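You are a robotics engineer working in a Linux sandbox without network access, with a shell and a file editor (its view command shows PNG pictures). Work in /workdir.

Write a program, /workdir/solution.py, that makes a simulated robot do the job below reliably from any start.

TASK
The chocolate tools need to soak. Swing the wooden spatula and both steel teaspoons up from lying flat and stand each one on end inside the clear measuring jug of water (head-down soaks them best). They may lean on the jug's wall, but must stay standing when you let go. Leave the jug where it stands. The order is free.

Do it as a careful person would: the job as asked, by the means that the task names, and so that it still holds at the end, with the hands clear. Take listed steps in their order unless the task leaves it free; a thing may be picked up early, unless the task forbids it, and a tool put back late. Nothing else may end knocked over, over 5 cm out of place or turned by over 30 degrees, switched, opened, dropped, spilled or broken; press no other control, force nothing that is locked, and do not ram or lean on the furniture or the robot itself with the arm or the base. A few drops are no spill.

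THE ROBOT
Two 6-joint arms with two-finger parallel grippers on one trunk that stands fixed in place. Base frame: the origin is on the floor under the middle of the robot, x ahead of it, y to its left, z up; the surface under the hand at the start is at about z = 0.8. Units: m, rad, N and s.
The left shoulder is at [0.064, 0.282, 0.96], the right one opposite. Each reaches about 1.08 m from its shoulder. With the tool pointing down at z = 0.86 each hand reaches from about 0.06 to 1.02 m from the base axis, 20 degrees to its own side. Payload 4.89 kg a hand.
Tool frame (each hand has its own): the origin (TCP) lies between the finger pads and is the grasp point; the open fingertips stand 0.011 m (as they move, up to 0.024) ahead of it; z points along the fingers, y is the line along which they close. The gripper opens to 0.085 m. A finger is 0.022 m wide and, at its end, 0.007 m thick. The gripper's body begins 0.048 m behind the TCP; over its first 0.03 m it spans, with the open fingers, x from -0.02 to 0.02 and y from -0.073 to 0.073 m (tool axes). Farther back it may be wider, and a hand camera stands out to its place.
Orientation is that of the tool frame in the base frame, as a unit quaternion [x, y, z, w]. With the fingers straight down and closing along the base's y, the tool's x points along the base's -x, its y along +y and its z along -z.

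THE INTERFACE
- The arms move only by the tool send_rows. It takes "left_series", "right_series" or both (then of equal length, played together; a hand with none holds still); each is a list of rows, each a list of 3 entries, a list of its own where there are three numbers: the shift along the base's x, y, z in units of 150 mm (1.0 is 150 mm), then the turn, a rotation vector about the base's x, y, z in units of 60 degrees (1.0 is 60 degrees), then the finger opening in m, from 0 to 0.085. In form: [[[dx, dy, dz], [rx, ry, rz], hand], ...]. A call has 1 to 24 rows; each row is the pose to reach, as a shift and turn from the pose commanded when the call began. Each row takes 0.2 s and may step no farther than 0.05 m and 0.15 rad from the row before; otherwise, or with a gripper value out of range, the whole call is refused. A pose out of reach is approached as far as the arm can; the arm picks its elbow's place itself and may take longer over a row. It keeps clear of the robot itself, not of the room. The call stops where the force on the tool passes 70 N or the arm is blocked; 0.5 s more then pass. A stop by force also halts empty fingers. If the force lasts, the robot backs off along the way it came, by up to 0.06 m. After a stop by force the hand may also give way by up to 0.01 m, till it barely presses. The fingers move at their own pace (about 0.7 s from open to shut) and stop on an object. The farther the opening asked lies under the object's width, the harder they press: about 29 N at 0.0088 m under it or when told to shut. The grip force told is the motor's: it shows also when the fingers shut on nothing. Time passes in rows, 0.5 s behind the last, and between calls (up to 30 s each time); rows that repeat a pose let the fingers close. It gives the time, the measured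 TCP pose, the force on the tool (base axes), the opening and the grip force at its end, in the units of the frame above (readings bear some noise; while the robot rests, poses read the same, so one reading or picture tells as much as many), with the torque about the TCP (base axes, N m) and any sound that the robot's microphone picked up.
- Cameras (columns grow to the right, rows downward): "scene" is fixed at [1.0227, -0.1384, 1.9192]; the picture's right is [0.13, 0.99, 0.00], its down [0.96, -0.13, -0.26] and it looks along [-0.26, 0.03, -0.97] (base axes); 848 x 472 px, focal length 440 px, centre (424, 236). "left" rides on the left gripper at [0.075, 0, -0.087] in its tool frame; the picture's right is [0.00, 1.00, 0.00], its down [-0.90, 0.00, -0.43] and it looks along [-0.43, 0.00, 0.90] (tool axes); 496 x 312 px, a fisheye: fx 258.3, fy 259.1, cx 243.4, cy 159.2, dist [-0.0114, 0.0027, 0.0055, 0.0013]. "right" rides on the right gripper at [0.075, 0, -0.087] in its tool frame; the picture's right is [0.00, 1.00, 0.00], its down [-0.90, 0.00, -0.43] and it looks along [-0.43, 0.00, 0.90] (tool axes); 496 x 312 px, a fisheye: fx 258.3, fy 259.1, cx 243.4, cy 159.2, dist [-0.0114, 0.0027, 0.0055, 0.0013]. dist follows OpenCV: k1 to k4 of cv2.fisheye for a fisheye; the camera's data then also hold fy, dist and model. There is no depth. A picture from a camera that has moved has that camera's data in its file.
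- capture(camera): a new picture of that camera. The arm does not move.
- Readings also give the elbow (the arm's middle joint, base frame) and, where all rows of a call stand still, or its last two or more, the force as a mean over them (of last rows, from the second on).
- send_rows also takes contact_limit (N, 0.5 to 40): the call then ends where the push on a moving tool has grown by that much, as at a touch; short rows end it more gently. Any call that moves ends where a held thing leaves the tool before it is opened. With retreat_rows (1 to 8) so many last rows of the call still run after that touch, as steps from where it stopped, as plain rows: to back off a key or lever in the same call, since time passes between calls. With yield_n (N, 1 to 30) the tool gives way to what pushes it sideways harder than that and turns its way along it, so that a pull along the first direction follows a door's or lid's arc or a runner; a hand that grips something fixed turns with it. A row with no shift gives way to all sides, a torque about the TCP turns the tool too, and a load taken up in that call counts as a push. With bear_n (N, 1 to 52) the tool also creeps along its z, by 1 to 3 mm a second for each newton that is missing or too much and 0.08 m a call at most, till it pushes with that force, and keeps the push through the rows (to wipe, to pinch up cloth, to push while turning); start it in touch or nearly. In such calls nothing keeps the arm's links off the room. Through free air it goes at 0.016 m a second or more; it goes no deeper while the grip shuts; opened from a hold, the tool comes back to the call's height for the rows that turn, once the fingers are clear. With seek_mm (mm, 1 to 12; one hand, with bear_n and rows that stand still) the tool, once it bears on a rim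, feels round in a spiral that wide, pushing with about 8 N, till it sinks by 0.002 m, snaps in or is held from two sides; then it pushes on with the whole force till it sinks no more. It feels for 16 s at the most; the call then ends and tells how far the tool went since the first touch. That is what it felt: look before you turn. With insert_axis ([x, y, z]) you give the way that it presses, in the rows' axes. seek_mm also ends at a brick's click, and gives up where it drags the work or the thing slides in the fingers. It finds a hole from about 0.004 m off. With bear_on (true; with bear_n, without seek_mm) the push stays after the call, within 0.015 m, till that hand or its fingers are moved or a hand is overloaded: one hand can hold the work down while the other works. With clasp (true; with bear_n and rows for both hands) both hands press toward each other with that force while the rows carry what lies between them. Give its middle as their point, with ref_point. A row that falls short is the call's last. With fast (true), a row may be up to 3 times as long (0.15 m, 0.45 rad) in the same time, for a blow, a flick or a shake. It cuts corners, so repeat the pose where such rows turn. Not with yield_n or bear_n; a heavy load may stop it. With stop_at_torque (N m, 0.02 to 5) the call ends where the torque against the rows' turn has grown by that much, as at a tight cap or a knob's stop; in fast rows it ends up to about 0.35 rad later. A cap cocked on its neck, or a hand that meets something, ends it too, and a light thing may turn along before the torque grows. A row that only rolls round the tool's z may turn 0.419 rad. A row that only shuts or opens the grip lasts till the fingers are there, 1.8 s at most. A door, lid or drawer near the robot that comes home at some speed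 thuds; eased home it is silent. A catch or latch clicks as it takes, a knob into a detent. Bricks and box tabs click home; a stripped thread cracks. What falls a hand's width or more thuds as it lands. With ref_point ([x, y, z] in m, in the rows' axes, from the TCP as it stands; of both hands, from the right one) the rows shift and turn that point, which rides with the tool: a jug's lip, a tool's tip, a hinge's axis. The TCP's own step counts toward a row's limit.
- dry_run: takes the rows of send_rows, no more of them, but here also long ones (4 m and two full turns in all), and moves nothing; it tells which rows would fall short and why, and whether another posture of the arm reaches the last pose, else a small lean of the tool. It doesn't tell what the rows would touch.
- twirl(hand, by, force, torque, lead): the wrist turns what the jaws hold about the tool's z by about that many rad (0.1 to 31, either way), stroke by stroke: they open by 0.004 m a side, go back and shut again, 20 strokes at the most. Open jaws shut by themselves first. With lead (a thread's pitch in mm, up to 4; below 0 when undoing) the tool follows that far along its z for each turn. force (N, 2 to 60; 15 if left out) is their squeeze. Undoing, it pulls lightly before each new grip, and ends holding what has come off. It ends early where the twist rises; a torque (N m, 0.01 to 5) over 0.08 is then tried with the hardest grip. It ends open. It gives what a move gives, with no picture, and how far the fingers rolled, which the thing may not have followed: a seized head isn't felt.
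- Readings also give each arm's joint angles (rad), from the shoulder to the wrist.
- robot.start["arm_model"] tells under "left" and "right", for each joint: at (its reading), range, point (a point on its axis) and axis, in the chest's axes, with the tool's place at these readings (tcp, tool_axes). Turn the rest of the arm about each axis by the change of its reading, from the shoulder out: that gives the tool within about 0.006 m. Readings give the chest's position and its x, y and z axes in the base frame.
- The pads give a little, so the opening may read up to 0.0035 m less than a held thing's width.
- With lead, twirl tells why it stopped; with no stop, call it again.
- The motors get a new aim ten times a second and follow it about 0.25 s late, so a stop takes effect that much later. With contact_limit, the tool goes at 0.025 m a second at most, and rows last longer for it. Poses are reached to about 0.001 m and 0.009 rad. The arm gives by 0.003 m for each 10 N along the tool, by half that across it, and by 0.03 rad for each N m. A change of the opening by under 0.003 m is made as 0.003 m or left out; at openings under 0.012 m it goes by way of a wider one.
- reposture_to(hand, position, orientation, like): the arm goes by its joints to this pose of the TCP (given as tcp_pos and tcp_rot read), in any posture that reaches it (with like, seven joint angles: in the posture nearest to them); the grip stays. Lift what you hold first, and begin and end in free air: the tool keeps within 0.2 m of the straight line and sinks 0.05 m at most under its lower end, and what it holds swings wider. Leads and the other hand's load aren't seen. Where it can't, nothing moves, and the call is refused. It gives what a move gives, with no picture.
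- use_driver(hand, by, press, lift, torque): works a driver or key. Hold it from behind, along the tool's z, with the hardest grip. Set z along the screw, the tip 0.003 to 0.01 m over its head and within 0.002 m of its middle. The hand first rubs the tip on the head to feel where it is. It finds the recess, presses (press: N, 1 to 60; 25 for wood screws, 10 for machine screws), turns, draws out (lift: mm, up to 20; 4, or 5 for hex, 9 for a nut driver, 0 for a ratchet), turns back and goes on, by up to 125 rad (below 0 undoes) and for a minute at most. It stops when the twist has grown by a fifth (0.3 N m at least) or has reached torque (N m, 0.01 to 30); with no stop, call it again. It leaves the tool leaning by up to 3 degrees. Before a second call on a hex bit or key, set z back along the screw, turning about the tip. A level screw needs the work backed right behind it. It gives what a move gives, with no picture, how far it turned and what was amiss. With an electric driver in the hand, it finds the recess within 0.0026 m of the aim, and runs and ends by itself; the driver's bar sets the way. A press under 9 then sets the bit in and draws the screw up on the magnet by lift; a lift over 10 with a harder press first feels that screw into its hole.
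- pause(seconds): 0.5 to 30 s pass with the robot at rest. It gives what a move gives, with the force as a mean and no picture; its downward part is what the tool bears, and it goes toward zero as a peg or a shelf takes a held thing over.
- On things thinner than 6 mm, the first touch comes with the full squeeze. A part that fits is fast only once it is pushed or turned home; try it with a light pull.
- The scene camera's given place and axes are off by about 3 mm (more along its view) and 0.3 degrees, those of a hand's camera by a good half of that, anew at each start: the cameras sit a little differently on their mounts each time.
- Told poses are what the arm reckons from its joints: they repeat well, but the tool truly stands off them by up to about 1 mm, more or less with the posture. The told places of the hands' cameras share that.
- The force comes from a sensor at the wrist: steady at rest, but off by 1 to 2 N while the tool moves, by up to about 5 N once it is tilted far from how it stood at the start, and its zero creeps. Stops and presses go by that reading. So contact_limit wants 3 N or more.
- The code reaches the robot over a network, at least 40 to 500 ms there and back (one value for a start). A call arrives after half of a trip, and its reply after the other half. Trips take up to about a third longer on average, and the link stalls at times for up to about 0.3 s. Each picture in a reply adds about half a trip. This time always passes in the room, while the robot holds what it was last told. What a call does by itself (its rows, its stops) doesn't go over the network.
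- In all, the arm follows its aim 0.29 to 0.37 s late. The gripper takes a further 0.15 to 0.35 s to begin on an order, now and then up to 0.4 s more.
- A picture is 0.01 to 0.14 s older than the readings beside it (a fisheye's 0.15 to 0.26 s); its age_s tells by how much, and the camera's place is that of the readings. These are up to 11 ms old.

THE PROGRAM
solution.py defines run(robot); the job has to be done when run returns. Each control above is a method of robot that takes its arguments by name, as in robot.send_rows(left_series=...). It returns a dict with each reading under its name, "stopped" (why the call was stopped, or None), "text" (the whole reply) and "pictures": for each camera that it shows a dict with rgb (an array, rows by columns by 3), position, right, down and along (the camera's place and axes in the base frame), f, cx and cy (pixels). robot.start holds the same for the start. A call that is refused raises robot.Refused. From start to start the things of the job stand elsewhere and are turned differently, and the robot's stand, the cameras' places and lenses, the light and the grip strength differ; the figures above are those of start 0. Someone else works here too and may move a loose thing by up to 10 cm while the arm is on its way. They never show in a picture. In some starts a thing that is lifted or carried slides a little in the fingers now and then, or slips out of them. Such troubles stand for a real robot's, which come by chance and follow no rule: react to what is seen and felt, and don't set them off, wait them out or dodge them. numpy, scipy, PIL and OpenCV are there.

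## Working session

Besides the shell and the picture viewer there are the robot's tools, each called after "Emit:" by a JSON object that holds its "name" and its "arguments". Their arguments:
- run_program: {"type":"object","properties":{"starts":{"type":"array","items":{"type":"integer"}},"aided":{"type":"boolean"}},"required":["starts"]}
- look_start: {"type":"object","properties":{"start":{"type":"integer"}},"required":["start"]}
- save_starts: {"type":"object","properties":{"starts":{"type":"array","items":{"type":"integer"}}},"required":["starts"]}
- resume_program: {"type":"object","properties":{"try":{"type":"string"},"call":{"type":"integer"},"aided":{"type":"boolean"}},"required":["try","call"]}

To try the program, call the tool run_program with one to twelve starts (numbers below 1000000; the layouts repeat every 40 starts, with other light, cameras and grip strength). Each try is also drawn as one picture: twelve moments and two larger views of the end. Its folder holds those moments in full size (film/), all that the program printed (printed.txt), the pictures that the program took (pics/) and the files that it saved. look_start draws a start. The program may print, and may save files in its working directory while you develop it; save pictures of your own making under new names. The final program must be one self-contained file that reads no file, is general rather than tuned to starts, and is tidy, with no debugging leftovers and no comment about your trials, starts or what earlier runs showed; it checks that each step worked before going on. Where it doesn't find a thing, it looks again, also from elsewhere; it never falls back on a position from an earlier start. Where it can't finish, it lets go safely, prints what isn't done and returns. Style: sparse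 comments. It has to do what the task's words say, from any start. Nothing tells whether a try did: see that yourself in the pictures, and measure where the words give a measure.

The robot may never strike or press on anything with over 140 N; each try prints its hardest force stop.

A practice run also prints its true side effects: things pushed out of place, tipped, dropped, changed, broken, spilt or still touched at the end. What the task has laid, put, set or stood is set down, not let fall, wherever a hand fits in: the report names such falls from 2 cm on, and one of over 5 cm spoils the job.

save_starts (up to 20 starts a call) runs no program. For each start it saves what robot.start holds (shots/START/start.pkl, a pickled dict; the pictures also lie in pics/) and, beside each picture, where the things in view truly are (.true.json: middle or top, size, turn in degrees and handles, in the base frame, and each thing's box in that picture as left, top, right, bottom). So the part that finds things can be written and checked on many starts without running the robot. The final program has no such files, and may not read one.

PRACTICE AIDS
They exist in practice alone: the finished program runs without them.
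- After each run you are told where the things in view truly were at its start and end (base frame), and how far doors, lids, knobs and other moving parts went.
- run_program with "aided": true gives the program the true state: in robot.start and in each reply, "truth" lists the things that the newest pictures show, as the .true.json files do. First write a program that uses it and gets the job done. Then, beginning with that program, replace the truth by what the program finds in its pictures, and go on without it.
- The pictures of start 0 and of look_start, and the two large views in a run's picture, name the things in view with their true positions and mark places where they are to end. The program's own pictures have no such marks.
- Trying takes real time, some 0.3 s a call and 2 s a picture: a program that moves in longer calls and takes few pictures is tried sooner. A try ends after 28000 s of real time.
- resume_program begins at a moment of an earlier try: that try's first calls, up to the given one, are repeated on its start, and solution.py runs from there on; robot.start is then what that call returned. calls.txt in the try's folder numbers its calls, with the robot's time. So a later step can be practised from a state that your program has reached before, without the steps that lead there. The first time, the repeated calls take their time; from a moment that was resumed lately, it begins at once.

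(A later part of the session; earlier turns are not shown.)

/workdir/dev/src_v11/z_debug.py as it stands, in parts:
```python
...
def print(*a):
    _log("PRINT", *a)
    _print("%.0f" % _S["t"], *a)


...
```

```bash
cd /workdir/dev; cat src/b_see.py src/c_arm.py
```

```text
# ---------------------------------------------------------------- seeing

def project(picture, points):
    """Pixel coordinates of base-frame points."""
    d = (points - picture["position"]) @ np.array([picture["right"], picture["down"], picture["along"]]).T
    if picture.get("model") == "fisheye":
        off = np.hypot(d[..., 0], d[..., 1]) + 1e-9
        angle = np.arctan2(off, d[..., 2])
        scale = angle * np.polyval([*picture["dist"][::-1], 1], angle ** 2) / off
    else:
        scale = 1 / np.maximum(d[..., 2], 1e-3)
    return np.stack([picture["cx"] - 0.5 + picture["f"] * scale * d[..., 0],
                     picture["cy"] - 0.5 + picture.get("fy", picture["f"]) * scale * d[..., 1]], -1)


def pixels(image, uv, outside=0):
    uv = uv.astype(np.float32)
    return cv2.remap(image, uv[..., 0], uv[..., 1], cv2.INTER_LINEAR, borderValue=outside)


def silhouette(picture, centres, radii):
    """The pixels that these balls cover."""
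    mask = np.zeros(picture["rgb"].shape[:2], np.uint8)
    depths = (centres - picture["position"]) @ np.array(picture["along"])
    for pixel, depth, radius in zip(project(picture, centres), depths, radii):
        if depth > 1.3 * radius:
            cv2.circle(mask, tuple(int(c) for c in pixel), int(picture["f"] * radius / depth) + 2, 1, -1)
    return mask > 0


def seen_from(picture, origin, axes):
    """The picture as if a tool at this pose lay flat at the origin of the table."""
    turned = {name: np.array(picture[name]) @ axes for name in ("right", "down", "along")}
    return {**picture, **turned, "position": (picture["position"] - origin) @ axes + TABLE * UP}


def correlation(values, model, shrink=0.01):
    """Row-wise correlation with a model over the values that are not NaN, shrunk where they vary little."""
    seen = np.isfinite(values)
    count = np.maximum(seen.sum(-1, keepdims=True), 1)
    a = np.where(seen, values - np.nansum(values, -1, keepdims=True) / count, 0)
    b = seen * (model - (seen * model).sum(-1, keepdims=True) / count)
    spread = np.sqrt(((a * a).sum(-1) + shrink * count[..., 0]) * ((b * b).sum(-1) + 1e-6))
    return (a * b).sum(-1) / spread


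def climb(score, start, steps, rounds):
    """Pattern search with shrinking steps."""
    best, steps = np.array(start, float), np.array(steps, float)
    pattern = grid(*[(-1, -0.5, 0, 0.5, 1)] * len(best))
    for _ in range(rounds):
        trials = best + pattern * steps
        values = score(trials)
        best, steps = trials[values.argmax()], steps * 0.6
    return best, values.max()


def channels(rgb):
    """Lightness, yellowness and redness."""
    r, g, b = np.moveaxis(np.log(rgb.astype(np.float32) + 8), -1, 0)
    return np.array([(r + g + b) / 3, (r + g) / 2 - b, r - g - 0.25 * (g - b)])


class TopView:
    """A picture laid flat on the table, with maps of its edges and of how it differs from bare wood."""

    def __init__(self, picture, low, high, cell):
        self.picture, self.low, self.cell = picture, np.array(low[:2], float), cell
        self.camera = np.array(picture["position"])
        x, y = np.meshgrid(np.arange(low[0], high[0], cell), np.arange(low[1], high[1], cell), indexing="ij")
        self.places = np.stack([x, y, np.full_like(x, TABLE)], -1)
        self.pixel = max(cell, np.linalg.norm(self.places.mean((0, 1)) - self.camera) / picture["f"])
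        uv = project(picture, self.places)
        self.seen = ndimage.binary_erosion(pixels(np.float32(~picture["hidden"]), uv) > 0.99, iterations=3)
        self.rgb = pixels(picture["rgb"], uv)
        self.colour = channels(self.rgb)
        wood = channels(self.background(0.11))
        self.light, self.yellow, self.red = self.colour - wood
        steel = np.maximum(-self.yellow / np.maximum(wood[1], 0.12), -1.1 * self.light - 0.15)
        self.maps = {"steel": self.masked(np.clip(steel, 0, 0.9)),
                     "red": self.masked(np.clip(12 * self.red, -0.6, 1.2))}
        self.grey = self.masked(self.smooth(-self.colour[1] - 0.5 * self.colour[0], max(0.0015, self.pixel) / 2))
        self.edges = self.edge_field()
        oddness = np.maximum(np.abs(self.yellow), 0.4 * np.abs(self.light))
        self.busy = np.float32(np.clip(3 * oddness - 0.2, 0, 1) * self.seen)

    def masked(self, values):
        return np.where(self.seen, values, np.nan).astype(np.float32)

    def smooth(self, values, size):
        return cv2.GaussianBlur(np.nan_to_num(values), (0, 0), size / self.cell)

    def background(self, size):
        step = max(1, round(size / self.cell / 30))
        small = self.rgb[::step, ::step].copy()
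        seen = self.seen[::step, ::step]
        if seen.any():
            small[~seen] = np.median(small[seen], 0)
        return cv2.resize(cv2.medianBlur(small, round(size / self.cell / step) | 1), self.rgb.shape[1::-1])

    def edge_field(self):
        """Cosine and sine of twice the edge direction, faded where there is only grain."""
        gx, gy = np.gradient([weight * self.smooth(c, 0.5 * self.pixel)
                              for weight, c in zip((1, 1, 2), self.colour)], axis=(1, 2))
        xx, yy, xy = (self.smooth((a * b).sum(0), 0.6 * self.pixel) for a, b in ((gx, gx), (gy, gy), (gx, gy)))
        grain = np.percentile((xx + yy)[self.seen], 25) if self.seen.any() else 1.0
        return np.array([yy - xx, -2 * xy]) / (xx + yy + 5 * grain + 1e-12) * self.seen

    def on_table(self, points):
        """Where the camera sees these points against the table."""
        ray = points - self.camera
        return self.camera[:2] + ray[..., :2] * (TABLE - self.camera[2]) / np.minimum(ray[..., 2:], -1e-3)

    def at(self, values, points, outside=np.nan):
        cells = ((self.on_table(points) - self.low) / self.cell)[..., ::-1]
        return pixels(values, cells.reshape(-1, cells.shape[-2], 2), outside).reshape(cells.shape[:-1])

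    def edge_match(self, points, angles):
        cos, sin = (self.at(field.astype(np.float32), points, 0) for field in self.edges)
        return (cos * np.cos(2 * angles) + sin * np.sin(2 * angles)).mean(-1)

    def outline_search(self, points, angles, beside, yaws, count):
        """The best poses (x, y, yaw) of an outline anywhere in the view."""
        level, step = points[:, 2].mean(), round(0.004 / self.cell)
        scale = (self.camera[2] - TABLE) / (self.camera[2] - TABLE - level)
        fields = [self.smooth(field, 0.002)[::step, ::step].astype(np.float32) for field in self.edges]
        weights = np.concatenate([1.5 - np.cos(angles) ** 8, 0.7 * (np.cos(angles) ** 8 - 1.5)])
        points, angles = np.vstack([points, beside]), np.tile(angles, 2)
        half = int(np.linalg.norm(points[:, :2], axis=1).max() * scale / (step * self.cell)) + 2
        best, best_yaw = np.full(fields[0].shape, -np.inf), np.zeros(fields[0].shape)
        for yaw in yaws:
            cells = np.rint((points @ level_axes(yaw).T)[:, :2] * scale / (step * self.cell)).astype(int) + half
            score = 0
            for field, wave in zip(fields, (np.cos, np.sin)):
                kernel = np.zeros((2 * half + 1, 2 * half + 1), np.float32)
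                np.add.at(kernel, tuple(cells.T), wave(2 * (angles + yaw)) * weights)
                score = score + cv2.filter2D(field, -1, kernel, borderType=cv2.BORDER_CONSTANT)
            best_yaw[score > best] = yaw
            best = np.maximum(best, score)
        top = best == ndimage.maximum_filter(best, 7)
        order = np.argsort(-best[top])[:count]
        places = self.camera[:2] + (self.places[::step, ::step][top][order, :2] - self.camera[:2]) / scale
        return np.column_stack([places, best_yaw[top][order]])

    def part_match(self, shape, part, position, axes, unseen):
        """How well a stretch of a tool shows at each of these poses; what is out of view counts as given."""
        (edge, angles, beside), (patch, cover) = shape.outline(*part), shape.patch(*part, 1.7 * self.pixel)
        colours = self.at(self.maps[shape.colour], carried(position, axes, patch))
        share = np.isfinite(colours).mean(-1)
        edges = self.edge_match(carried(position, axes, edge), angles + bearing(axes[..., 0])[:, None])
        match = ((1 - shape.trust) * np.minimum(edges / np.maximum(share, 0.3), 1)
                 + shape.trust * correlation(colours, cover)
                 - 0.4 * self.at(self.busy, carried(position, axes, beside), 0.3).mean(-1))
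        weight = np.minimum(1, 1.6 * share)
        return weight * match + (1 - weight) * unseen

    def tool_match(self, shape, poses):
        def match(position, axes):
            each = [self.part_match(shape, part, position, axes, unseen)
                    for part, unseen in zip(shape.parts, (0.3, 0.3, 0.0))]
            return 0.35 * np.mean(each, 0) + 0.35 * np.min(each, 0) + 0.3 * each[-1]

        places, flat = np.column_stack([poses[:, :2], np.full(len(poses), TABLE)]), level_axes(poses[:, 2])
        if shape is SPATULA:
            return match(places, flat)
        # Unlike a tray's rim, a teaspoon's neck has wood on both sides.
        beside = [self.at(self.maps["steel"], carried(places, flat, BESIDE_NECK * [1, side, 1])) for side in (-1, 1)]
        return (np.maximum(match(places, flat), match(places + 0.015 * UP, flat @ FACE_DOWN) - 0.04)
                - 0.26 * np.nan_to_num(beside).mean(-1).max(0))

    def find_tools(self, shape):
        """Tools of one shape, the best match first."""
        score = partial(self.tool_match, shape)
        poses = self.outline_search(*shape.outline(), np.arange(0, 2 * np.pi, 0.007 / shape.end), 500)
        poses = poses[np.argsort(-np.maximum(score(poses), score(poses + [0, 0, np.pi])))[:30]]
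        nudges = grid((0,), (-0.002, 0, 0.002), np.array([-0.0025, 0, 0.0025, np.pi * shape.end]) / shape.end)
        trials = np.array([pose + np.column_stack([nudges[:, 1:2] * heading(pose[2] + np.pi / 2)[:2], nudges[:, 2]])
                           for pose in poses])
        values = np.array([score(trial) for trial in trials])
        found = []
        for i in np.argsort(-values.max(1))[:8]:
            pose = trials[i, values[i].argmax()]
            pose, value = climb(score, pose, (0.005, 0.005, 0.004 / shape.end), 5)
            found.append(Lying(shape, np.array([*pose[:2], TABLE]), wrap(pose[2]), value))
        found.sort(key=lambda tool: -tool.score)
        return [tool for i, tool in enumerate(found) if all(apart(tool, other) > 0.02 for other in found[:i])]

    def find_slip(self, shape, station):
        """How far a tool that should lie at the origin has slid toward its head and pivoted about a station."""
        def score(trials):
            slide, pivot, yaw = trials.T
            axes = Rotation.from_euler("ZY", np.column_stack([yaw, pivot])).as_matrix()
            position = [station, 0, TABLE] + (slide - station)[:, None] * axes[..., 0]
            match = self.part_match(shape, shape.parts[-1], position, axes, 0.2)
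            return match - 6 * np.abs(slide) - 0.7 * np.abs(pivot) - 5 * yaw ** 2

        trials = grid(np.arange(-0.024, 0.01, 0.004), np.radians(range(-6, 19, 2)), np.radians((-2, 0, 2)))
        return climb(score, trials[score(trials).argmax()], (0.004, 0.02, 0.02), 4)[0][:2]

    def circle_match(self, places, radius, level, contrast):
        """How clearly a level circle shows about each place, greyer inside than out."""
        angles = np.linspace(0, 2 * np.pi, 90, endpoint=False)
        ring, width = heading(angles), max(0.0015, self.pixel)
        centre = np.column_stack([places, np.full(len(places), level)])[:, None]
        inner, outer = (self.at(self.grey, centre + ring * (radius + side * width)) for side in (-1, 1))
        step = np.nan_to_num(np.tanh((inner - outer) / contrast)).mean(1)
        return (step + self.edge_match(centre + ring * radius, angles + np.pi / 2)) / 2

    def water_match(self, places):
        return self.circle_match(places, WATER_RADIUS, JUG_WATER, 0.1)

    def shows_water(self, place):
        """Whether the water's edge shows about a place, as far as it lies in view."""
        edge = place + WATER_RADIUS * heading(COMPASS) + (JUG_WATER - TABLE) * UP
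        in_view = np.isfinite(self.at(self.grey, edge)).mean()
        return climb(self.water_match, place[:2], (0.005, 0.005), 4)[1] >= 0.26 * in_view

    def find_jug(self):
        """The place at which both the water's edge and the rim show best."""
        def score(places):
            water, rim = self.water_match(places), self.circle_match(places, RIM_RADIUS, JUG_RIM, 0.05)
            return 0.4 * water + 0.2 * rim + 0.4 * np.minimum(water, rim)

        angles = np.linspace(0, 2 * np.pi, 90, endpoint=False)
        edge = heading(angles) * WATER_RADIUS + (JUG_WATER - TABLE) * UP
        places = self.outline_search(edge, angles + np.pi / 2, edge - 0.025 * heading(angles), [0], 40)[:, :2]
        place, value = max((climb(score, place, (0.006, 0.006), 5) for place in places[np.argsort(-score(places))[:6]]),
                           key=lambda found: found[1])
        position = np.array([*place, TABLE])
        return Jug(position, self.handle_yaw(position), value)

    def behind(self, jug, points, radius):
        """Which of these places on the table the jug covers in the picture."""
        centres = self.on_table(jug.position + np.linspace(0, JUG_RIM - TABLE, 4)[:, None] * UP)
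        return np.linalg.norm(points[..., None, :2] - centres, axis=-1).min(-1) < radius

    def handle_yaw(self, position):
        """The direction in which the jug's handle shows best as a bar with two edges."""
        bar = np.array([[r, 0, 0.132] for r in np.arange(0.066, 0.094, 0.002)])
        strip = [carried(position, level_axes(COMPASS), bar + [0, v, 0]) for v in (-0.015, -0.009, 0, 0.009, 0.015)]
        grey = self.masked(self.smooth(-self.colour[1], 0.0025))
        left, middle, right = (self.at(grey, points) for points in strip[::2])
        paler = np.nan_to_num(np.tanh((2 * middle - left - right - 0.7 * np.abs(left - right)) / 0.15)).mean(1)
        edges = np.minimum(*(self.edge_match(points, COMPASS[:, None]) for points in strip[1::2]))
        return COMPASS[np.argmax(paler + edges)]

    def find_standing(self, shape, jug, sides):
        """The side on which a handle shows best as it leans from the jug's floor to its wall, and the match."""
        def score(trials):
            out, across, side = trials.T[..., None]
            foot = out[..., None] * heading(side) + across[..., None] * heading(side + np.pi / 2)
            way = (RIM_RADIUS - 0.006) * heading(side) - foot
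            way[..., 2] = np.sqrt(np.minimum(4 * shape.end ** 2 - dot(way, way), (JUG_RIM - JUG_FLOOR) ** 2))
            length = np.linspace(shape.end - shape.parts[-1][0], 0.135, 20)[:, None]
            middle = jug.position + (JUG_FLOOR - TABLE) * UP + foot + length * unit(way)
            wide = shape.width(shape.end - length) * unit(np.cross(way, UP))
            angles = bearing(np.gradient(self.on_table(middle), axis=1))
            edges = [self.edge_match(middle + sign * wide, angles) for sign in (-1, 1)]
            return (np.min(edges, 0) + np.mean(edges, 0)) / 2

        trials = grid((-0.035, -0.015, 0.005, 0.02), span(0.03, 0.003), sides)
        best, value = climb(score, trials[score(trials).argmax()], (0.005, 0.0015, 0.01), 3)
        return best[2], value

    def front_edge(self, before):
        """The table's near edge: the clearest long step from floor to wood in front of a given x."""
        step = np.diff(self.smooth(self.colour[0] + 2 * self.colour[1], 0.003), axis=0)
        step = np.sort(np.where(self.seen[1:] & self.seen[:-1], np.abs(step), 0), axis=1)
        strength = step[:, step.shape[1] // 2:step.shape[1] * 3 // 4].mean(1)
        x = self.places[1:, 0, 0]
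        return x[np.where(x < before - 0.04, strength, -1).argmax()]

    def clutter(self):
        """Places that are not bare wood."""
        light, yellow, _ = self.colour - channels(self.background(0.3))
        odd = ((np.abs(self.yellow) > 0.13) | (np.abs(self.light) > 0.22) | (np.abs(self.red) > 0.08)
               | (yellow < -0.2) | (light < -0.5))
        return ndimage.binary_closing(odd & self.seen, iterations=2)


# ---------------------------------------------------------------- the arms

UPPER_ARM, FOREARM, WRIST_OFFSET, WRIST_LINK, TOOL_LENGTH = 0.425, 0.392, 0.134, 0.1, 0.2422
# Joint ranges that keep an arm off itself and the other arm, and away from singular postures.
JOINT_LOW, JOINT_HIGH = np.array([(-1.8, 1.0), (-1.5, 1.9), (0.16, 2.4), (0.6, 3.8), (0.4, 2.4), (-3.02, 3.02)]).T
LINK_RADII = np.repeat((0.058, 0.068, 0.052, 0.049), (14, 1, 6, 11))
PAD_HALF = 0.011
WIDE = 0.085
CAMERA_PLACE, CAMERA_PITCH = np.array([0.075, 0, -0.087]), 0.445


class Interrupted(Exception):
    """A step did not go as planned."""


def tool_axes(yaw, tilt):
    """Fingers down with the camera toward yaw, then leaning toward yaw by tilt."""
    yaw, tilt = np.broadcast_arrays(yaw, tilt)
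    sin, cos = np.sin(tilt)[..., None], np.cos(tilt)[..., None]
    x, z = cos * heading(yaw) + sin * UP, sin * heading(yaw) - cos * UP
    return np.stack([x, np.cross(z, x), z], -1)


def fingertip(opening):
    """How far the fingertips stand ahead of the TCP."""
    return np.sqrt(0.0575 ** 2 - (opening / 2 - 0.0057) ** 2) - 0.033


def leeway(joints):
    """The least angle by which a posture lies within the joint ranges."""
    folded = joints[..., 4] + 0.25 * joints[..., 3]
    return np.minimum(np.minimum(joints - JOINT_LOW, JOINT_HIGH - joints).min(-1), 3.1 - folded)


def strain(joints):
    """A cost that grows toward the ends of the joint ranges and a stretched elbow; infinite past them."""
    room = leeway(joints)
    return np.where(room > 0, 2 * np.maximum(0, 0.15 - room) + 2 * np.maximum(0, 0.55 - joints[..., 2]), np.inf)


@cache
def hand_points(opening, step):
    """Points along the outer edges of the fingers, their links and the camera, in tool axes."""
    gap, tip = opening / 2, fingertip(opening)
    edges = [[(x, gap + 0.0075, tip), (x, gap + 0.012, tip - 0.008), (x, gap + 0.013, tip - 0.037)]
             for x in (-PAD_HALF, PAD_HALF)]
    edges += [[(x, gap + 0.028, tip - 0.044), (x, 0.063 + gap / 4, -0.068), (x, 0.042, -0.095)]
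              for x in (-0.0135, 0.0135)]
    edges += [[(x, gap + 0.012, tip - 0.04), (x, 0.02, -0.08)] for x in (-0.0195, 0.0195)]
    edges += [[(-0.056, 0.018, -0.083), (-0.056, 0.018, -0.12)],
              [(0.062, 0.016, -0.095), (0.087, 0.016, -0.082), (0.103, 0.016, -0.105)]]
    points = np.vstack([np.linspace(a, b, int(np.linalg.norm(np.subtract(a, b)) / step) + 2)
                        for edge in edges for a, b in zip(edge, edge[1:])])
    points = np.unique(points.round(5), axis=0)
    return np.vstack([points, points * [1, -1, 1]])


class Arm:
    def __init__(self, robot, side, readings):
        self.robot, self.side, self.readings = robot, side, readings
        self.sign = 1 if side == "left" else -1
        self.base = np.add(robot.start["chest position"], robot.start["arm_model"][side]["point"][0])
        self.opening = WIDE
        self.failures = Counter()
        self.home = self.solve(self.base + 0.46 * heading(self.sign * 0.4) + 0.22 * UP,
                               tool_axes(np.pi + self.sign * 0.7, 0.0))

    @property
    def position(self):
        return np.array(self.readings[self.side + "_tcp_pos"])

    @property
    def axes(self):
        return Rotation.from_quat(self.readings[self.side + "_tcp_rot"]).as_matrix()

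    @property
    def gap(self):
        return self.readings[self.side + "_finger_gap"]

    @property
    def holds(self):
        return self.opening == 0 and self.gap > 0.001

    @property
    def joints(self):
        joints = self.solve(self.position, self.axes)
        return joints if np.isfinite(joints).all() else np.delete(self.readings[self.side + "_joint angles"], 2)

    def solve(self, position, axes):
        """Joint angles in the elbow-up posture; NaN out of reach."""
        x, z = axes[..., 0], axes[..., 2]
        wrist = position - TOOL_LENGTH * z - self.base
        with np.errstate(invalid="ignore", divide="ignore"):
            pan = bearing(wrist) + self.sign * np.arcsin(WRIST_OFFSET / np.hypot(wrist[..., 0], wrist[..., 1]))
            out, across = heading(pan), heading(pan + np.pi / 2)
            link = unit(np.cross(z, across))
            far, high = dot(wrist - WRIST_LINK * link, out), (wrist - WRIST_LINK * link)[..., 2]
            elbow = np.arccos((far ** 2 + high ** 2 - UPPER_ARM ** 2 - FOREARM ** 2) / (2 * UPPER_ARM * FOREARM))
            shoulder = np.arctan2(far, high) - np.arctan2(FOREARM * np.sin(elbow), UPPER_ARM + FOREARM * np.cos(elbow))
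            return np.stack([-self.sign * pan, shoulder, elbow,
                             shoulder + elbow + np.arctan2(link[..., 2], dot(link, out)),
                             np.arccos(-self.sign * dot(z, across)),
                             self.sign * np.arctan2(dot(np.cross(link, x), z), -dot(link, x))], -1)

    def posture(self, joints):
        """The TCP's position and axes, and points along the links from the elbow to the palm."""
        pan, shoulder, elbow, pitch, yaw, roll = np.moveaxis(joints[..., None], -2, 0)
        out, across = heading(-self.sign * pan[..., 0]), heading(np.pi / 2 - self.sign * pan[..., 0])
        bend = self.base + UPPER_ARM * (np.sin(shoulder) * out + np.cos(shoulder) * UP)
        first = bend + FOREARM * (np.sin(shoulder + elbow) * out + np.cos(shoulder + elbow) * UP)
        second = first - self.sign * WRIST_OFFSET * across
        link = np.cos(pitch - shoulder - elbow) * out + np.sin(pitch - shoulder - elbow) * UP
        third = second + WRIST_LINK * link
        z = np.sin(yaw) * np.cross(across, link) - self.sign * np.cos(yaw) * across
        x = self.sign * np.sin(roll) * np.cross(z, link) - np.cos(roll) * link
        stretches = ((bend, first, 15), (first + self.sign * 0.015 * across, second, 6),
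                     (second - 0.02 * link, third, 5), (third - 0.02 * z, third + 0.125 * z, 6))
        links = np.concatenate([np.linspace(a, b, n, axis=-2) for a, b, n in stretches], -2)
        return third + TOOL_LENGTH * z, np.stack([x, np.cross(z, x), z], -1), links

    def balls(self):
        """Centres and radii of balls that cover the arm as it stands."""
        gap, tip = self.gap / 2, fingertip(min(self.gap, WIDE))
        finger = np.vstack([np.linspace([0, gap + 0.005, tip - 0.005, 0.013], [0, gap + 0.007, tip - 0.035, 0.014], 7),
                            np.linspace([0, gap + 0.013, tip - 0.043, 0.018], [0, 0.04 + gap / 4, -0.07, 0.018], 6)])
        hand = np.vstack([finger, finger * [1, -1, 1, 1], [0, 0, -0.08, 0.045], [0.08, 0, -0.1, 0.035]])
        links = self.posture(self.joints)[2]
        return (np.vstack([carried(self.position, self.axes, hand[:, :3]), links]),
                np.concatenate([hand[:, 3], np.full(len(links), 0.06)]))

    def paths(self, goal):
        """Paths of joint angles to a goal, ever more arched: first with the TCP on a straight course, then swinging."""
        start, share = self.joints, np.linspace(0, 1, 81)[:, None]
        here, there = self.posture(np.array([start, goal]))[0]
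        for straight, arch, ramp in product((True, False), (0, 0.08, 0.16, 0.25, 0.4, 0.6), (0.35, 0.12)):
            rise = arch * (1 - np.clip(1 - np.minimum(share, 1 - share) / ramp, 0, 1) ** 2)
            along = share if ramp > 0.2 else np.clip((share - 0.06) / 0.88, 0, 1)
            path = start + along * (goal - start) - rise * [0, 1, 0, 1, 0, 0]
            if straight:
                path = self.solve(here + along * (there - here) + 0.6 * rise * UP, self.posture(path)[1])
            if leeway(path).min() > min(leeway(start), 0) - 0.02 and np.abs(np.diff(path, axis=0)).max() < 0.15:
                yield path

    def send(self, positions, axes, opening=None, **options):
        """Play poses as rows; gives the reason of a stop, or None."""
        self.opening = self.opening if opening is None else opening
        for first in range(0, len(positions), 24):
            shifts = (np.array(positions[first:first + 24]) - self.position) / 0.15
            turns = Rotation.from_matrix(np.array(axes[first:first + 24]) @ self.axes.T).as_rotvec() / (np.pi / 3)
            rows = [[shift.tolist(), turn.tolist(), float(self.opening)] for shift, turn in zip(shifts, turns)]
            series = {self.side + "_series": rows}
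            if len(rows) > 1 and "fall short" in self.robot.dry_run(**series)["text"]:
                raise Interrupted(f"the way of the {self.side} hand is out of reach")
            self.readings.update(self.robot.send_rows(**series, **options))
            if self.readings["stopped"]:
                return self.readings["stopped"]
        return None

    def arrive(self, stop, position):
        if stop or np.linalg.norm(self.position - position) > 0.01:
            raise Interrupted(f"the {self.side} hand did not arrive ({stop or 'out of reach'})")

    def line(self, position, axes=None, opening=None, step=0.03, **options):
        start, turned = self.position, self.axes
        turn = np.zeros(3) if axes is None else Rotation.from_matrix(axes @ turned.T).as_rotvec()
        count = int(max(np.linalg.norm(position - start) / step, np.linalg.norm(turn) / 0.1)) + 1
        shares = np.arange(1, count + 1)[:, None] / count
        return self.send(start + shares * (position - start), Rotation.from_rotvec(shares * turn).as_matrix() @ turned,
                         opening, **options)

    def move(self, position, axes=None, opening=None, step=0.03):
        self.arrive(self.line(position, axes, opening, step), position)

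    def feel(self, position, step, force=4):
        """Move slowly toward a place; gives whether something was touched on the way."""
        stop = self.line(position, step=step, contact_limit=force)
        if stop and "force on the tool changed" not in stop:
            raise Interrupted(f"the {self.side} hand was stopped ({stop})")
        return bool(stop)

    def touch_down(self, position, up, slack):
        """Feel the way down to a place; gives whether the first touch came no higher above it than the slack."""
        touched = self.feel(position + 0.025 * up, 0.005) or self.feel(position - 0.008 * up, 0.002)
        return touched and self.position[2] < position[2] + slack

    def grip(self, opening):
        self.send([self.position], [self.axes], opening)

    def pinch(self):
        """Shut the fingers, drawing back as their tips move out."""
        while self.opening > 0.036:
            opening = self.opening - 0.008
            self.move(self.position - (fingertip(opening) - fingertip(self.opening)) * self.axes[:, 2], opening=opening)
        self.grip(0.0)

    def follow(self, path):
        """Go along a dense path of joint angles, easing in and out."""
        positions, axes, _ = self.posture(path)
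        turns = Rotation.from_matrix(axes[1:] @ np.swapaxes(axes[:-1], 1, 2)).magnitude()
        way = np.cumsum([0, *np.maximum(np.linalg.norm(np.diff(positions, axis=0), axis=1) / 0.04, turns / 0.115)])
        paces = np.ones(int(way[-1]) + 2)
        paces[[0, -1]] = 0.5
        marks = np.cumsum(paces) * way[-1] / paces.sum()
        positions, axes, _ = self.posture(np.column_stack([np.interp(marks, way, joint) for joint in path.T]))
        self.arrive(self.send(positions, axes), positions[-1])
```

```bash
cd /workdir/dev; ls ../runs | tail -30; cat t60.py; export OMP_NUM_THREADS=1 OPENBLAS_NUM_THREADS=1; timeout 500 python t60.py 2>&1 | tail -60
```

```text
037_start325
037_start327
037_start330
037_start332
037_start336
037_start337
037_start338
038_start30
038_start31
038_start32
038_start33
038_start34
038_start35
038_start36
038_start37
038_start38
038_start39
039_start34
041_start106
041_start114
041_start117
041_start34
041_start367
041_start372
041_start70
041_start73
041_start74
041_start76
041_start77
041_start79
# every release of a spoon: how it stood in the fingers and how it ended
import glob,re,collections
rows=[]
for d in sorted(glob.glob('/workdir/runs/0[1-9]*')):
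    try: L=open(d+'/log.txt').read().split('\n')
    except: continue
    P=[(n,l,{m[0]:(eval('['+m[1]+']'),int(m[2]),int(m[3]),eval('['+m[4]+']')) for m in re.findall(r'([LRWJ])\[(.*?)\] y(\S+) t(\S+) z\[(.*?)\]',l)}) for n,l in enumerate(L) if ' PIC ' in l]
    for k,(n,l,T) in enumerate(P[:-1]):
        if 'put_in/lower' in l and 'let_go/look' in P[k+1][1]:
            pre=P[k-1][2]
            s=[s for s in 'LR' if s in pre and pre[s][0][2]>.98]
            if not s or s[0] not in T or s[0] not in P[k+1][2]: continue
            s=s[0]; A=P[k+1][2][s]; E=P[-1][2].get(s)
            st=[x for x in L[:n] if ' STAND ' in x][-1]; pl=[x for x in L[:n] if ' PLAN ' in x][-1]; sl=(['SLIP -]']+[x for x in L[:n] if ' FIND_SLIP ' in x])[-1]
            rw=[x for x in L[:n] if 'rows' in x][-1]
            rows.append((T[s][2],d[14:],pre[s][2],T[s][3],A[2],A[0][2],E and E[0][2],re.search(r'tilt\d+',pl).group(0),sl.split('SLIP')[1].split(']')[0],rw.split('gap')[1][:7],'TOUCH' in rw))
print(len(rows),sorted(collections.Counter(r[0] for r in rows).items()))
print('face down or low:')
for r in rows:
    if r[2]>105 or r[5]<.866 or (r[6] and r[6]<.866) or r[0]>88: print(r)
339 [(79, 2), (81, 2), (82, 32), (83, 41), (84, 120), (85, 99), (86, 20), (87, 1), (89, 1), (95, 2), (96, 1), (97, 1), (98, 1), (99, 5), (100, 3), (101, 1), (102, 1), (103, 1), (104, 1), (105, 1), (106, 1), (107, 2)]
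face down or low:
(101, '011_start1', 68, [0.801, 0.944], 111, 0.868, 0.868, 'tilt56', ' -', ' 0.0029', True)
(89, '011_start1', 107, [0.804, 0.944], 48, 0.855, 0.855, 'tilt56', ' -', ' 0.0085', True)
(100, '011_start2', 100, [0.802, 0.944], 111, 0.864, 0.854, 'tilt56', ' -', ' 0.0029', True)
(87, '011_start2', 68, [0.803, 0.944], 80, 0.872, 0.863, 'tilt56', ' -', ' 0.0081', True)
(99, '011_start4', 98, [0.802, 0.944], 97, 0.863, 0.855, 'tilt56', ' -', ' 0.0028', True)
(99, '011_start6', 97, [0.802, 0.944], 121, 0.866, 0.866, 'tilt56', ' -', ' 0.0023', True)
(99, '011_start6', 97, [0.801, 0.944], 110, 0.864, 0.856, 'tilt51', ' -', ' 0.0023', True)
(100, '011_start8', 99, [0.801, 0.944], 104, 0.871, 0.871, 'tilt51', ' -', ' 0.0027', True)
(105, '012_start19', 117, [0.803, 0.942], 113, 0.87, 0.87, 'tilt51', ' [0.004, 0.222', ' 0.0088', True)
(103, '012_start6', 112, [0.803, 0.942], 112, 0.87, 0.87, 'tilt56', ' [0.002, 0.176', ' 0.0088', True)
(102, '012_start6', 117, [0.803, 0.943], 111, 0.871, 0.87, 'tilt51', ' [0.002, 0.151', ' 0.0085', True)
(84, '013_start0', 67, [0.802, 0.944], 80, 0.872, 0.856, 'tilt56', ' [0.001, 0.008', ' 0.008 ', True)
(85, '013_start0', 67, [0.802, 0.944], 80, 0.872, 0.855, 'tilt56', ' [0.001, 0.002', ' 0.008 ', True)
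(99, '017_start10', 113, [0.803, 0.943], 110, 0.871, 0.871, 'tilt56', ' [0.0, 0.11', ' 0.0087', True)
(104, '017_start56', 118, [0.803, 0.942], 113, 0.87, 0.87, 'tilt51', ' [0.002, 0.193', ' 0.0087', True)
(100, '019_start80', 113, [0.803, 0.943], 109, 0.871, 0.871, 'tilt56', ' [0.0, 0.115', ' 0.0088', True)
(95, '019_start99', 112, [0.803, 0.944], 107, 0.872, 0.872, 'tilt56', ' [0.0, 0.039', ' 0.0088', True)
(99, '019_start99', 112, [0.803, 0.943], 110, 0.871, 0.871, 'tilt56', ' [0.0, 0.103', ' 0.0088', True)
(106, '021_start139', 118, [0.803, 0.941], 114, 0.869, 0.87, 'tilt51', ' [-0.001, 0.228', ' 0.0084', True)
(95, '022_start129', 112, [0.803, 0.944], 107, 0.872, 0.872, 'tilt56', ' [0.0, 0.029', ' 0.0088', True)
(97, '026_start163', 117, [0.803, 0.944], 107, 0.872, 0.872, 'tilt51', ' [-0.004, 0.064', ' 0.0084', True)
(98, '029_start240', 110, [0.803, 0.944], 108, 0.871, 0.871, 'tilt56', ' [-0.009, 0.118', ' 0.0085', True)
(107, '031_start127', 112, [0.818, 0.956], 113, 0.87, 0.87, 'tilt56', ' [0.0, 0.261', ' 0.0085', False)
(107, '031_start139', 118, [0.814, 0.952], 113, 0.87, 0.87, 'tilt51', ' [0.0, 0.234', ' 0.0084', False)
(85, '031_start81', 67, [0.809, 0.951], 80, 0.872, 0.81, 'tilt56', ' [0.002, 0.001', ' 0.0079', False)
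(96, '041_start106', 117, [0.803, 0.944], 49, 0.854, 0.854, 'tilt51', ' [0.0, 0.02', ' 0.0087', True)
```

```bash
cd /workdir/dev; cat src/z_debug.py; cat story.py; python story.py 041_start106 | cut -c1-220 | tail -120
```

```text
import pickle as _pickle, sys as _sys, time as _time
_S = {"truth": {}, "n": 0, "t": 0}
_NAMES = {"teaspoon": "R", "stirring spoon": "L", "wooden spatula": "W", "measuring jug": "J"}


def _log(*a):
    with open("log.txt", "a") as f:
        _print("%6.1f" % _S["t"], *a, file=f)


def _note(r):
    _S["t"] = r.get("time", _S["t"])
    for t in r.get("truth") or []:
        k = _NAMES.get(t["name"])
        if k:
            _S["truth"][k] = t


def _stack():
    f, names = _sys._getframe(2), []
    while f:
        if isinstance(f.f_locals.get("self"), Job) and not f.f_code.co_name.startswith("<"):
            names.append(f.f_code.co_name)
        f = f.f_back
    return "/".join(n for n in names[::-1] if n not in ("run", "stand_next", "wrapper", "view", "close_view"))


class _Robot:
    def __init__(self, robot):
        self._r, self.start, self.Refused = robot, robot.start, robot.Refused
        self._last = dict(robot.start)
        _note(robot.start)

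    def send_rows(self, **k):
        side = "left" if "left_series" in k else "right"
        try:
            r = self._r.send_rows(**k)
        except self.Refused as e:
            _log("REFUSED", e)
            raise
        _note(r)
        self._last = r
        for line in r["text"].split("\n"):
            if "leant" in line or ("hardest" in line and line != _S.get("hardest")):
                _log("LEANT", line)
                _S["hardest"] = line
        _log("  rows", _stack(), side[0], len(k[side + "_series"]), r[side + "_tcp_pos"], "gap", r[side + "_finger_gap"],
             "F", r[side + "_wrist_force"], "TOUCH" if "tool changed" in (r["stopped"] or "") else (r["stopped"] or "")[:110], "SOUND " + str(r.get("sound")) if r.get("sound") else "")
        return r

    def capture(self, camera):
        r = self._r.capture(camera=camera)
        _note(r)
        _S["n"] += 1
        now = {_NAMES[t["name"]]: t for t in r.get("truth") or [] if t["name"] in _NAMES}
        _pickle.dump(dict(camera=camera, picture=r["pictures"][camera], readings={k: v for k, v in self._last.items() if k not in ("pictures", "truth")},
                          truth=dict(_S["truth"]), now=now, tag=_stack(), extra=_S.get("extra"), start={k: self.start[k] for k in ("arm_model", "chest position")}),
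                     open("c%03d.pkl" % _S["n"], "wb"))
        _log("PIC", _S["n"], camera, _stack(), " ".join("%s%s y%d t%d z%s" % (k, t["centre"], t["yaw"], t["tilt"], t["foot_top_z"]) for k, t in now.items()))
        return r

    def __getattr__(self, name):
        def call(**k):
            r = getattr(self._r, name)(**k)
            _note(r)
            if "time" in r:
                self._last = r
            return r
        return call


def _show(x):
    if isinstance(x, (list, tuple)):
        return "[" + ", ".join(_show(y) for y in x) + "]"
    if isinstance(x, (Lying, Jug)):
        return "%s(%.3f %.3f y%.0f s%.2f)" % (x.shape.name if isinstance(x, Lying) else "jug", *x.position[:2], np.degrees(x.yaw), x.score)
    if isinstance(x, Pick):
        _S["extra"] = (x.arm.side, x.grip.shape.name, x.grip.station, x.grip.tilt, x.grip.reverse)
        return "%s(%s u%.3f tilt%.0f rev%d skew%.0f c%.2f)" % (type(x.grip).__name__, x.arm.side, x.grip.station, np.degrees(x.grip.tilt), x.grip.reverse, np.degrees(x.skew), x.cost) + (" beside %.3f" % x.grip.beside if isinstance(x.grip, Hook) else "")
    if isinstance(x, Rake):
        return "rake(%s z%s stroke%s c%.2f)" % (x.position.round(3), x.axes[:, 2].round(2), x.stroke.round(3), x.cost)
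    if isinstance(x, Stand):
        return "stand(side%.0f %s z%s c%.2f)" % (np.degrees(x.side), x.position.round(4), x.axes[:, 2].round(2), x.cost)
    if isinstance(x, (float, np.floating)):
        return "%.3f" % x
    if isinstance(x, np.ndarray):
        return str(x.round(3).tolist())
    return type(x).__name__ if isinstance(x, (Grip, Arm)) else str(x)


def _trace(cls, name, cut=None):
    if not hasattr(cls, name):
        return
    plain = getattr(cls, name)

    def wrapper(self, *a, **k):
        t = _time.time()
        out = plain(self, *a, **k)
        if name != "stand" or _sys._getframe(1).f_code.co_name not in ("plan", "finals", "<listcomp>"):
            _log(name.upper(), _show(out[:cut] if cut else out), "%.1fs" % (_time.time() - t))
        return out
    setattr(cls, name, wrapper)


_trace(TopView, "find_tools", 4)
_trace(TopView, "find_jug")
_trace(TopView, "find_slip")
_trace(TopView, "find_standing")
for _n in ("plan", "stand", "rake"):
    _trace(Room, _n)
for _n in ("survey", "water", "look_in_jug", "spot_again"):
    _trace(Job, _n)
_print = print
_plain_send = Arm.send


def _send(self, positions, axes, opening=None, **options):
    job = _S.get("job")
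    if job and job.room:
        try:
            P, A = np.array([self.position, *positions]), np.array([self.axes, *axes])
            P, A = np.vstack([P, (P[1:] + P[:-1]) / 2]), np.vstack([A, (A[1:] + A[:-1]) / 2])
            wide = max(self.opening, opening or 0)
            pts = np.vstack([hand_points(wide, 0.004), job.taken[0].held() if self.holds else NOTHING])
            h = job.room.jug_distance(carried(P, A, pts), hollow=True).min()
            l = np.nanmin((job.room.jug_distance(self.posture(self.solve(P, A))[2]) - LINK_RADII).min(-1))
            if min(h, l) < 0.022:
                _log("NEAR", _stack(), "hand %.0f links %.0f" % (1000 * h, 1000 * l))
        except Exception as e:
            _log("NEAR?", e)
    return _plain_send(self, positions, axes, opening, **options)


Arm.send = _send


def print(*a):
    _log("PRINT", *a)
    _print("%.0f" % _S["t"], *a)


def run(robot):
    robot = _Robot(robot)
    _S["job"] = Job(robot)
    _S["job"].run()
    robot.capture(camera="scene")
import sys,glob,re
for r in sys.argv[1:]:
  for d in sorted(glob.glob(f'/workdir/runs/{r}*')):
    print('=====',d)
    for l in open(d+'/log.txt'):
        l=l.rstrip()
        if ' PLAN ' in l or 'PRINT' in l or ' WATER ' in l or 'FIND_SLIP' in l or 'FIND_STANDING' in l or ' drag ' in l or 'LOOK_IN' in l: print(l[:150])
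        elif 'rows' in l and (re.search(r'pinch . 1 .* gap 0\.0(0|1[0-4])',l) or 'left the tool' in l or '/lower' in l): print(re.sub(r' F \[.*?\]','',l)[:110])
        elif 'PIC' in l and ('put_in' in l or ' scene  ' in l):
            p=l.split(); print(' '.join(p[:3]),p[4][-18:],' '.join('%s(%s y%s t%s %s)'%m for m in re.findall(r'([LRW])\[(.*?)\] y(\S+) t(\S+) z\[(.*?)\]',l) if float(m[4].split(',')[1])>.83))
===== /workdir/runs/041_start106
   8.7 PLAN [Grip(right u0.003 tilt-15 rev0 skew0 c0.10), teaspoon(0.686 -0.520 y220 s1.00)] 11.5s
  56.2 PLAN [Grip(right u-0.033 tilt56 rev0 skew0 c0.00), None] 0.0s
84.9 PIC 5 put_in/look_at_jug R(0.632, -0.388, 1.048 y-159 t66 0.98, 1.115)
  84.9 FIND_SLIP [-0.006, 0.013] 0.1s
  94.4   rows put_in/lower r 8 [0.657, -0.3033, 0.9344] gap 0.0076
  98.6   rows put_in/lower r 24 [0.6572, -0.3034, 0.9153] gap 0.0076 TOUCH
99.8 PIC 6 put_in/lower R(0.668, -0.304, 0.873 y-178 t83 0.803, 0.943)
109.8 PIC 7 let_go/look_at_jug R(0.674, -0.304, 0.872 y-179 t79 0.802, 0.942)
 109.8 FIND_STANDING [-0.028, 0.815] 0.1s
 114.2 PLAN [Grip(left u-0.012 tilt40 rev1 skew50 c1.79), teaspoon(0.616 0.280 y80 s1.00)] 3.5s
 114.2 PLAN [Grip(left u-0.012 tilt40 rev1 skew50 c1.79), teaspoon(0.616 0.280 y80 s1.00)] 3.8s
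 169.2 PLAN [Grip(right u-0.033 tilt51 rev0 skew0 c0.00), None] 0.0s
 179.7 PLAN [Grip(right u-0.033 tilt51 rev0 skew0 c0.08), None] 0.0s
 203.0   rows take/pick_up r 3 [0.6054, 0.2404, 0.9225] gap 0.0 stopped in row 3 (right hand): the held thing 
 203.0 PRINT Trying again: the right hand did not arrive (stopped in row 3 (right hand): the held thing left the tool; the commanded pose is now the m
 244.8 PLAN [Grip(right u-0.033 tilt56 rev0 skew0 c0.00), None] 0.0s
 273.4   rows take/pick_up r 3 [0.5955, 0.2274, 0.852] gap 0.0 stopped in row 3 (right hand): the held thing l
 273.4 PRINT Trying again: the right hand did not arrive (stopped in row 3 (right hand): the held thing left the tool; the commanded pose is now the m
 283.1 PLAN [Grip(right u-0.033 tilt56 rev0 skew0 c0.00), None] 0.0s
 317.6   rows take/pick_up r 3 [0.5935, 0.2234, 0.923] gap 0.0 stopped in row 3 (right hand): the held thing l
 317.6 PRINT Trying again: the right hand did not arrive (stopped in row 3 (right hand): the held thing left the tool; the commanded pose is now the m
 325.6 PLAN [Grip(right u-0.033 tilt56 rev0 skew0 c0.02), None] 0.0s
 366.8   rows put_in/look_at_jug/go r 24 [0.6691, -0.0964, 1.0736] gap 0.0 stopped in row 24 (right hand): the
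 366.8 PRINT Trying again: the right hand did not arrive (stopped in row 24 (right hand): the held thing left the tool; the commanded pose is now the 
 373.2 PLAN [Grip(right u-0.003 tilt0 rev0 skew0 c0.04), teaspoon(0.686 0.000 y0 s1.00)] 6.1s
 419.7   rows take/lay_down/go r 7 [0.6834, 0.0001, 0.9246] gap 0.0 stopped in row 7 (right hand): the held th
 419.7 PRINT Trying again: the right hand did not arrive (stopped in row 7 (right hand): the held thing left the tool; the commanded pose is now the m
 431.0 PLAN [Grip(right u-0.033 tilt51 rev0 skew0 c0.11), None] 0.0s
473.4 PIC 25 put_in/look_at_jug L(0.726, -0.298, 1.036 y-59 t117 0.971, 1.102) R(0.674, -0.304, 0.872 y-179 t79 0.802, 0.942)
 473.4 FIND_SLIP [0.0, 0.02] 0.1s
 482.9   rows put_in/lower r 8 [0.6283, -0.2872, 0.9394] gap 0.0087
 486.6   rows put_in/lower r 24 [0.6287, -0.2866, 0.9241] gap 0.0087 TOUCH
487.7 PIC 26 put_in/lower L(0.625, -0.28, 0.874 y-60 t96 0.803, 0.944) R(0.674, -0.304, 0.872 y-179 t79 0.802, 0.942)
498.3 PIC 27 let_go/look_at_jug L(0.641, -0.305, 0.854 y121 t49 0.796, 0.913) R(0.674, -0.304, 0.872 y-179 t79 0.802, 0.942)
 498.3 FIND_STANDING [2.174, 0.157] 0.0s
509.4 PIC 28 ecount/look_at_jug L(0.641, -0.305, 0.854 y121 t49 0.796, 0.913) R(0.674, -0.304, 0.872 y-179 t79 0.802, 0.942)
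 509.4 FIND_STANDING [-0.783, 0.080] 0.0s
514.7 PIC 29 ecount/look_at_jug L(0.641, -0.305, 0.854 y121 t49 0.796, 0.913) R(0.674, -0.304, 0.872 y-179 t79 0.802, 0.942)
 514.7 FIND_STANDING [2.423, 0.174] 0.0s
523.9 PIC 30 ecount/look_at_jug L(0.641, -0.305, 0.854 y121 t49 0.796, 0.913) R(0.674, -0.304, 0.872 y-179 t79 0.802, 0.942)
 523.9 FIND_STANDING [-0.984, 0.750] 0.0s
 528.3 PLAN [Grip(right u-0.035 tilt50 rev0 skew0 c0.00), None] 0.0s
563.5 PIC 33 put_in/look_at_jug L(0.641, -0.305, 0.854 y121 t49 0.796, 0.913) R(0.674, -0.304, 0.872 y-179 t79 0.802, 0.942) W(0.633, -0.213, 1.107 y30 t59 0.976, 1.238)
 563.5 FIND_SLIP [-0.0, -0.002] 0.0s
 572.9   rows put_in/lower r 8 [0.6098, -0.3207, 1.0167] gap 0.012
 577.0   rows put_in/lower r 24 [0.61, -0.3212, 0.9995] gap 0.0115 TOUCH
578.1 PIC 34 put_in/lower L(0.641, -0.305, 0.854 y121 t49 0.796, 0.913) R(0.674, -0.304, 0.872 y-180 t79 0.802, 0.942) W(0.598, -0.328, 0.952 y30 t84 0.803, 1.1)
584.3 PIC 35 put_in/let_go L(0.641, -0.305, 0.854 y121 t49 0.796, 0.913) R(0.674, -0.304, 0.872 y179 t79 0.802, 0.942) W(0.595, -0.331, 0.951 y34 t82 0.803, 1.099)
 584.3 FIND_STANDING [3.737, 0.829] 0.0s
 589.5 PRINT The spatula and both teaspoons stand in the jug.
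589.5 PIC 36 L[0.641, L(0.641, -0.305, 0.854 y121 t49 0.796, 0.913) R(0.674, -0.304, 0.872 y179 t79 0.802, 0.942) W(0.595, -0.331, 0.951 y34 t82 0.803, 1.099)
```

```bash
cd /workdir/dev; cat > t61.py <<'E'
exec(open('t60.py').read().split("print(len(rows)")[0])
import numpy as np
up=[r for r in rows if r[2]<90 and r[1][:3]>='017']; dn=[r for r in rows if r[2]>105 and r[1][:3]>='012']
for nm,R in (('up',up),('down',dn)):
    print(nm,len(R))
    for tl in ('tilt51','tilt56'):
        print(' ',tl,sorted(collections.Counter(float(r[9]) for r in R if r[7]==tl).items()))
    print('  final tilt',sorted(collections.Counter(r[4] for r in R).items()))
    print('  release tilt',sorted(collections.Counter(r[0] for r in R).items()))
E
python t61.py; grep -n "STAND " ../runs/041_start106/log.txt | tail; sed -n '/473.4 PIC 25/,/PIC 27/p' ../runs/041_start106/log.txt | cut -c1-200
```

```text
up 276
  tilt51 [(0.0076, 3), (0.0077, 3), (0.0079, 9), (0.008, 18), (0.0081, 13), (0.0082, 5)]
  tilt56 [(0.0074, 1), (0.0075, 10), (0.0076, 26), (0.0077, 8), (0.0078, 3), (0.0079, 26), (0.008, 66), (0.0081, 39), (0.0082, 21), (0.0083, 8), (0.0084, 9), (0.0085, 8)]
  final tilt [(75, 3), (76, 5), (77, 32), (78, 115), (79, 94), (80, 24), (81, 2), (82, 1)]
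  release tilt [(79, 1), (81, 2), (82, 30), (83, 37), (84, 106), (85, 85), (86, 15)]
down 15
  tilt51 [(0.0084, 3), (0.0085, 1), (0.0087, 2), (0.0088, 1)]
  tilt56 [(0.0085, 2), (0.0087, 1), (0.0088, 5)]
  final tilt [(49, 1), (107, 3), (108, 1), (109, 1), (110, 2), (111, 1), (112, 1), (113, 4), (114, 1)]
  release tilt [(95, 2), (96, 1), (97, 1), (98, 1), (99, 2), (100, 1), (102, 1), (103, 1), (104, 1), (105, 1), (106, 1), (107, 2)]
43:  80.5 STAND stand(side0 [ 0.6534 -0.3022  0.9238] z[ 0.47 -0.   -0.88] c0.05) 0.0s
48:  84.9 STAND stand(side0 [ 0.6569 -0.3032  0.9184] z[ 0.43 -0.   -0.9 ] c0.11) 0.0s
192: 361.3 STAND stand(side120 [ 0.6271 -0.2854  0.9238] z[-0.23  0.41 -0.88] c0.06) 0.0s
242: 468.6 STAND stand(side120 [ 0.6258 -0.283   0.9218] z[-0.26  0.45 -0.86] c0.15) 0.0s
247: 473.4 STAND stand(side120 [ 0.6282 -0.2869  0.9227] z[-0.25  0.43 -0.87] c0.15) 0.0s
300: 558.6 STAND stand(side210 [ 0.6087 -0.319   1.002 ] z[-0.47 -0.27 -0.84] c0.95) 0.0s
305: 563.5 STAND stand(side210 [ 0.61   -0.3207  1.0014] z[-0.47 -0.27 -0.84] c0.95) 0.0s
 473.4 PIC 25 right put_in/look_at_jug L[0.726, -0.298, 1.036] y-59 t117 z[0.971, 1.102] J[0.636, -0.288, 0.872] y100 t0 z[0.8, 0.945] R[0.674, -0.304, 0.872] y-179 t79 z[0.802, 0.942] W[0.729, 0.275,
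 473.4 FIND_JUG jug(0.639 -0.306 y249 s0.42) 0.1s
 473.4 FIND_SLIP [0.0, 0.02] 0.1s
 473.4 STAND stand(side120 [ 0.6282 -0.2869  0.9227] z[-0.25  0.43 -0.87] c0.15) 0.0s
 475.9   rows put_in/go r 6 [0.6282, -0.2873, 1.0913] gap 0.0087 F [1.6, 0.7, -1.6]  
 475.9 NEAR put_in/lower hand 11 links 46
 482.9   rows put_in/lower r 8 [0.6283, -0.2872, 0.9394] gap 0.0087 F [1.3, 0.0, -1.5]  
 482.9 NEAR put_in/lower hand 1 links 12
 486.6   rows put_in/lower r 24 [0.6287, -0.2866, 0.9241] gap 0.0087 F [1.4, 0.9, -0.9] TOUCH 
 487.7 PIC 26 right put_in/lower L[0.625, -0.28, 0.874] y-60 t96 z[0.803, 0.944] J[0.636, -0.288, 0.872] y100 t0 z[0.8, 0.945] R[0.674, -0.304, 0.872] y-179 t79 z[0.802, 0.942] W[0.729, 0.275, 0.806] 
 487.7 NEAR put_in/let_go hand 10 links 32
 488.9   rows put_in/let_go r 1 [0.6288, -0.2866, 0.9241] gap 0.0087 F [1.4, 0.3, -1.1]  
 488.9 NEAR put_in/let_go hand 8 links 32
 490.6   rows put_in/let_go r 1 [0.6288, -0.2866, 0.9241] gap 0.0157 F [1.4, 0.5, -0.9]  
 490.6 NEAR put_in/let_go hand 8 links 32
 492.3   rows put_in/let_go r 4 [0.6359, -0.2997, 0.9804] gap 0.0157 F [0.9, 0.6, -1.4]  
 493.6   rows put_in/let_go r 2 [0.6359, -0.2995, 1.0413] gap 0.0157 F [1.3, 1.0, -1.7]  
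 495.4   rows put_in/let_go/look_at_jug/go r 5 [0.654, -0.332, 1.1293] gap 0.0157 F [-0.4, 0.4, -1.8]  
 497.1   rows put_in/let_go/look_at_jug/go r 1 [0.6538, -0.3318, 1.1293] gap 0.0851 F [-0.8, 0.2, -1.2]  
 498.3 PIC 27 right put_in/let_go/look_at_jug L[0.641, -0.305, 0.854] y121 t49 z[0.796, 0.913] J[0.636, -0.288, 0.872] y100 t0 z[0.8, 0.945] R[0.674, -0.304, 0.872] y-179 t79 z[0.802, 0.942] W[0.729, 
```

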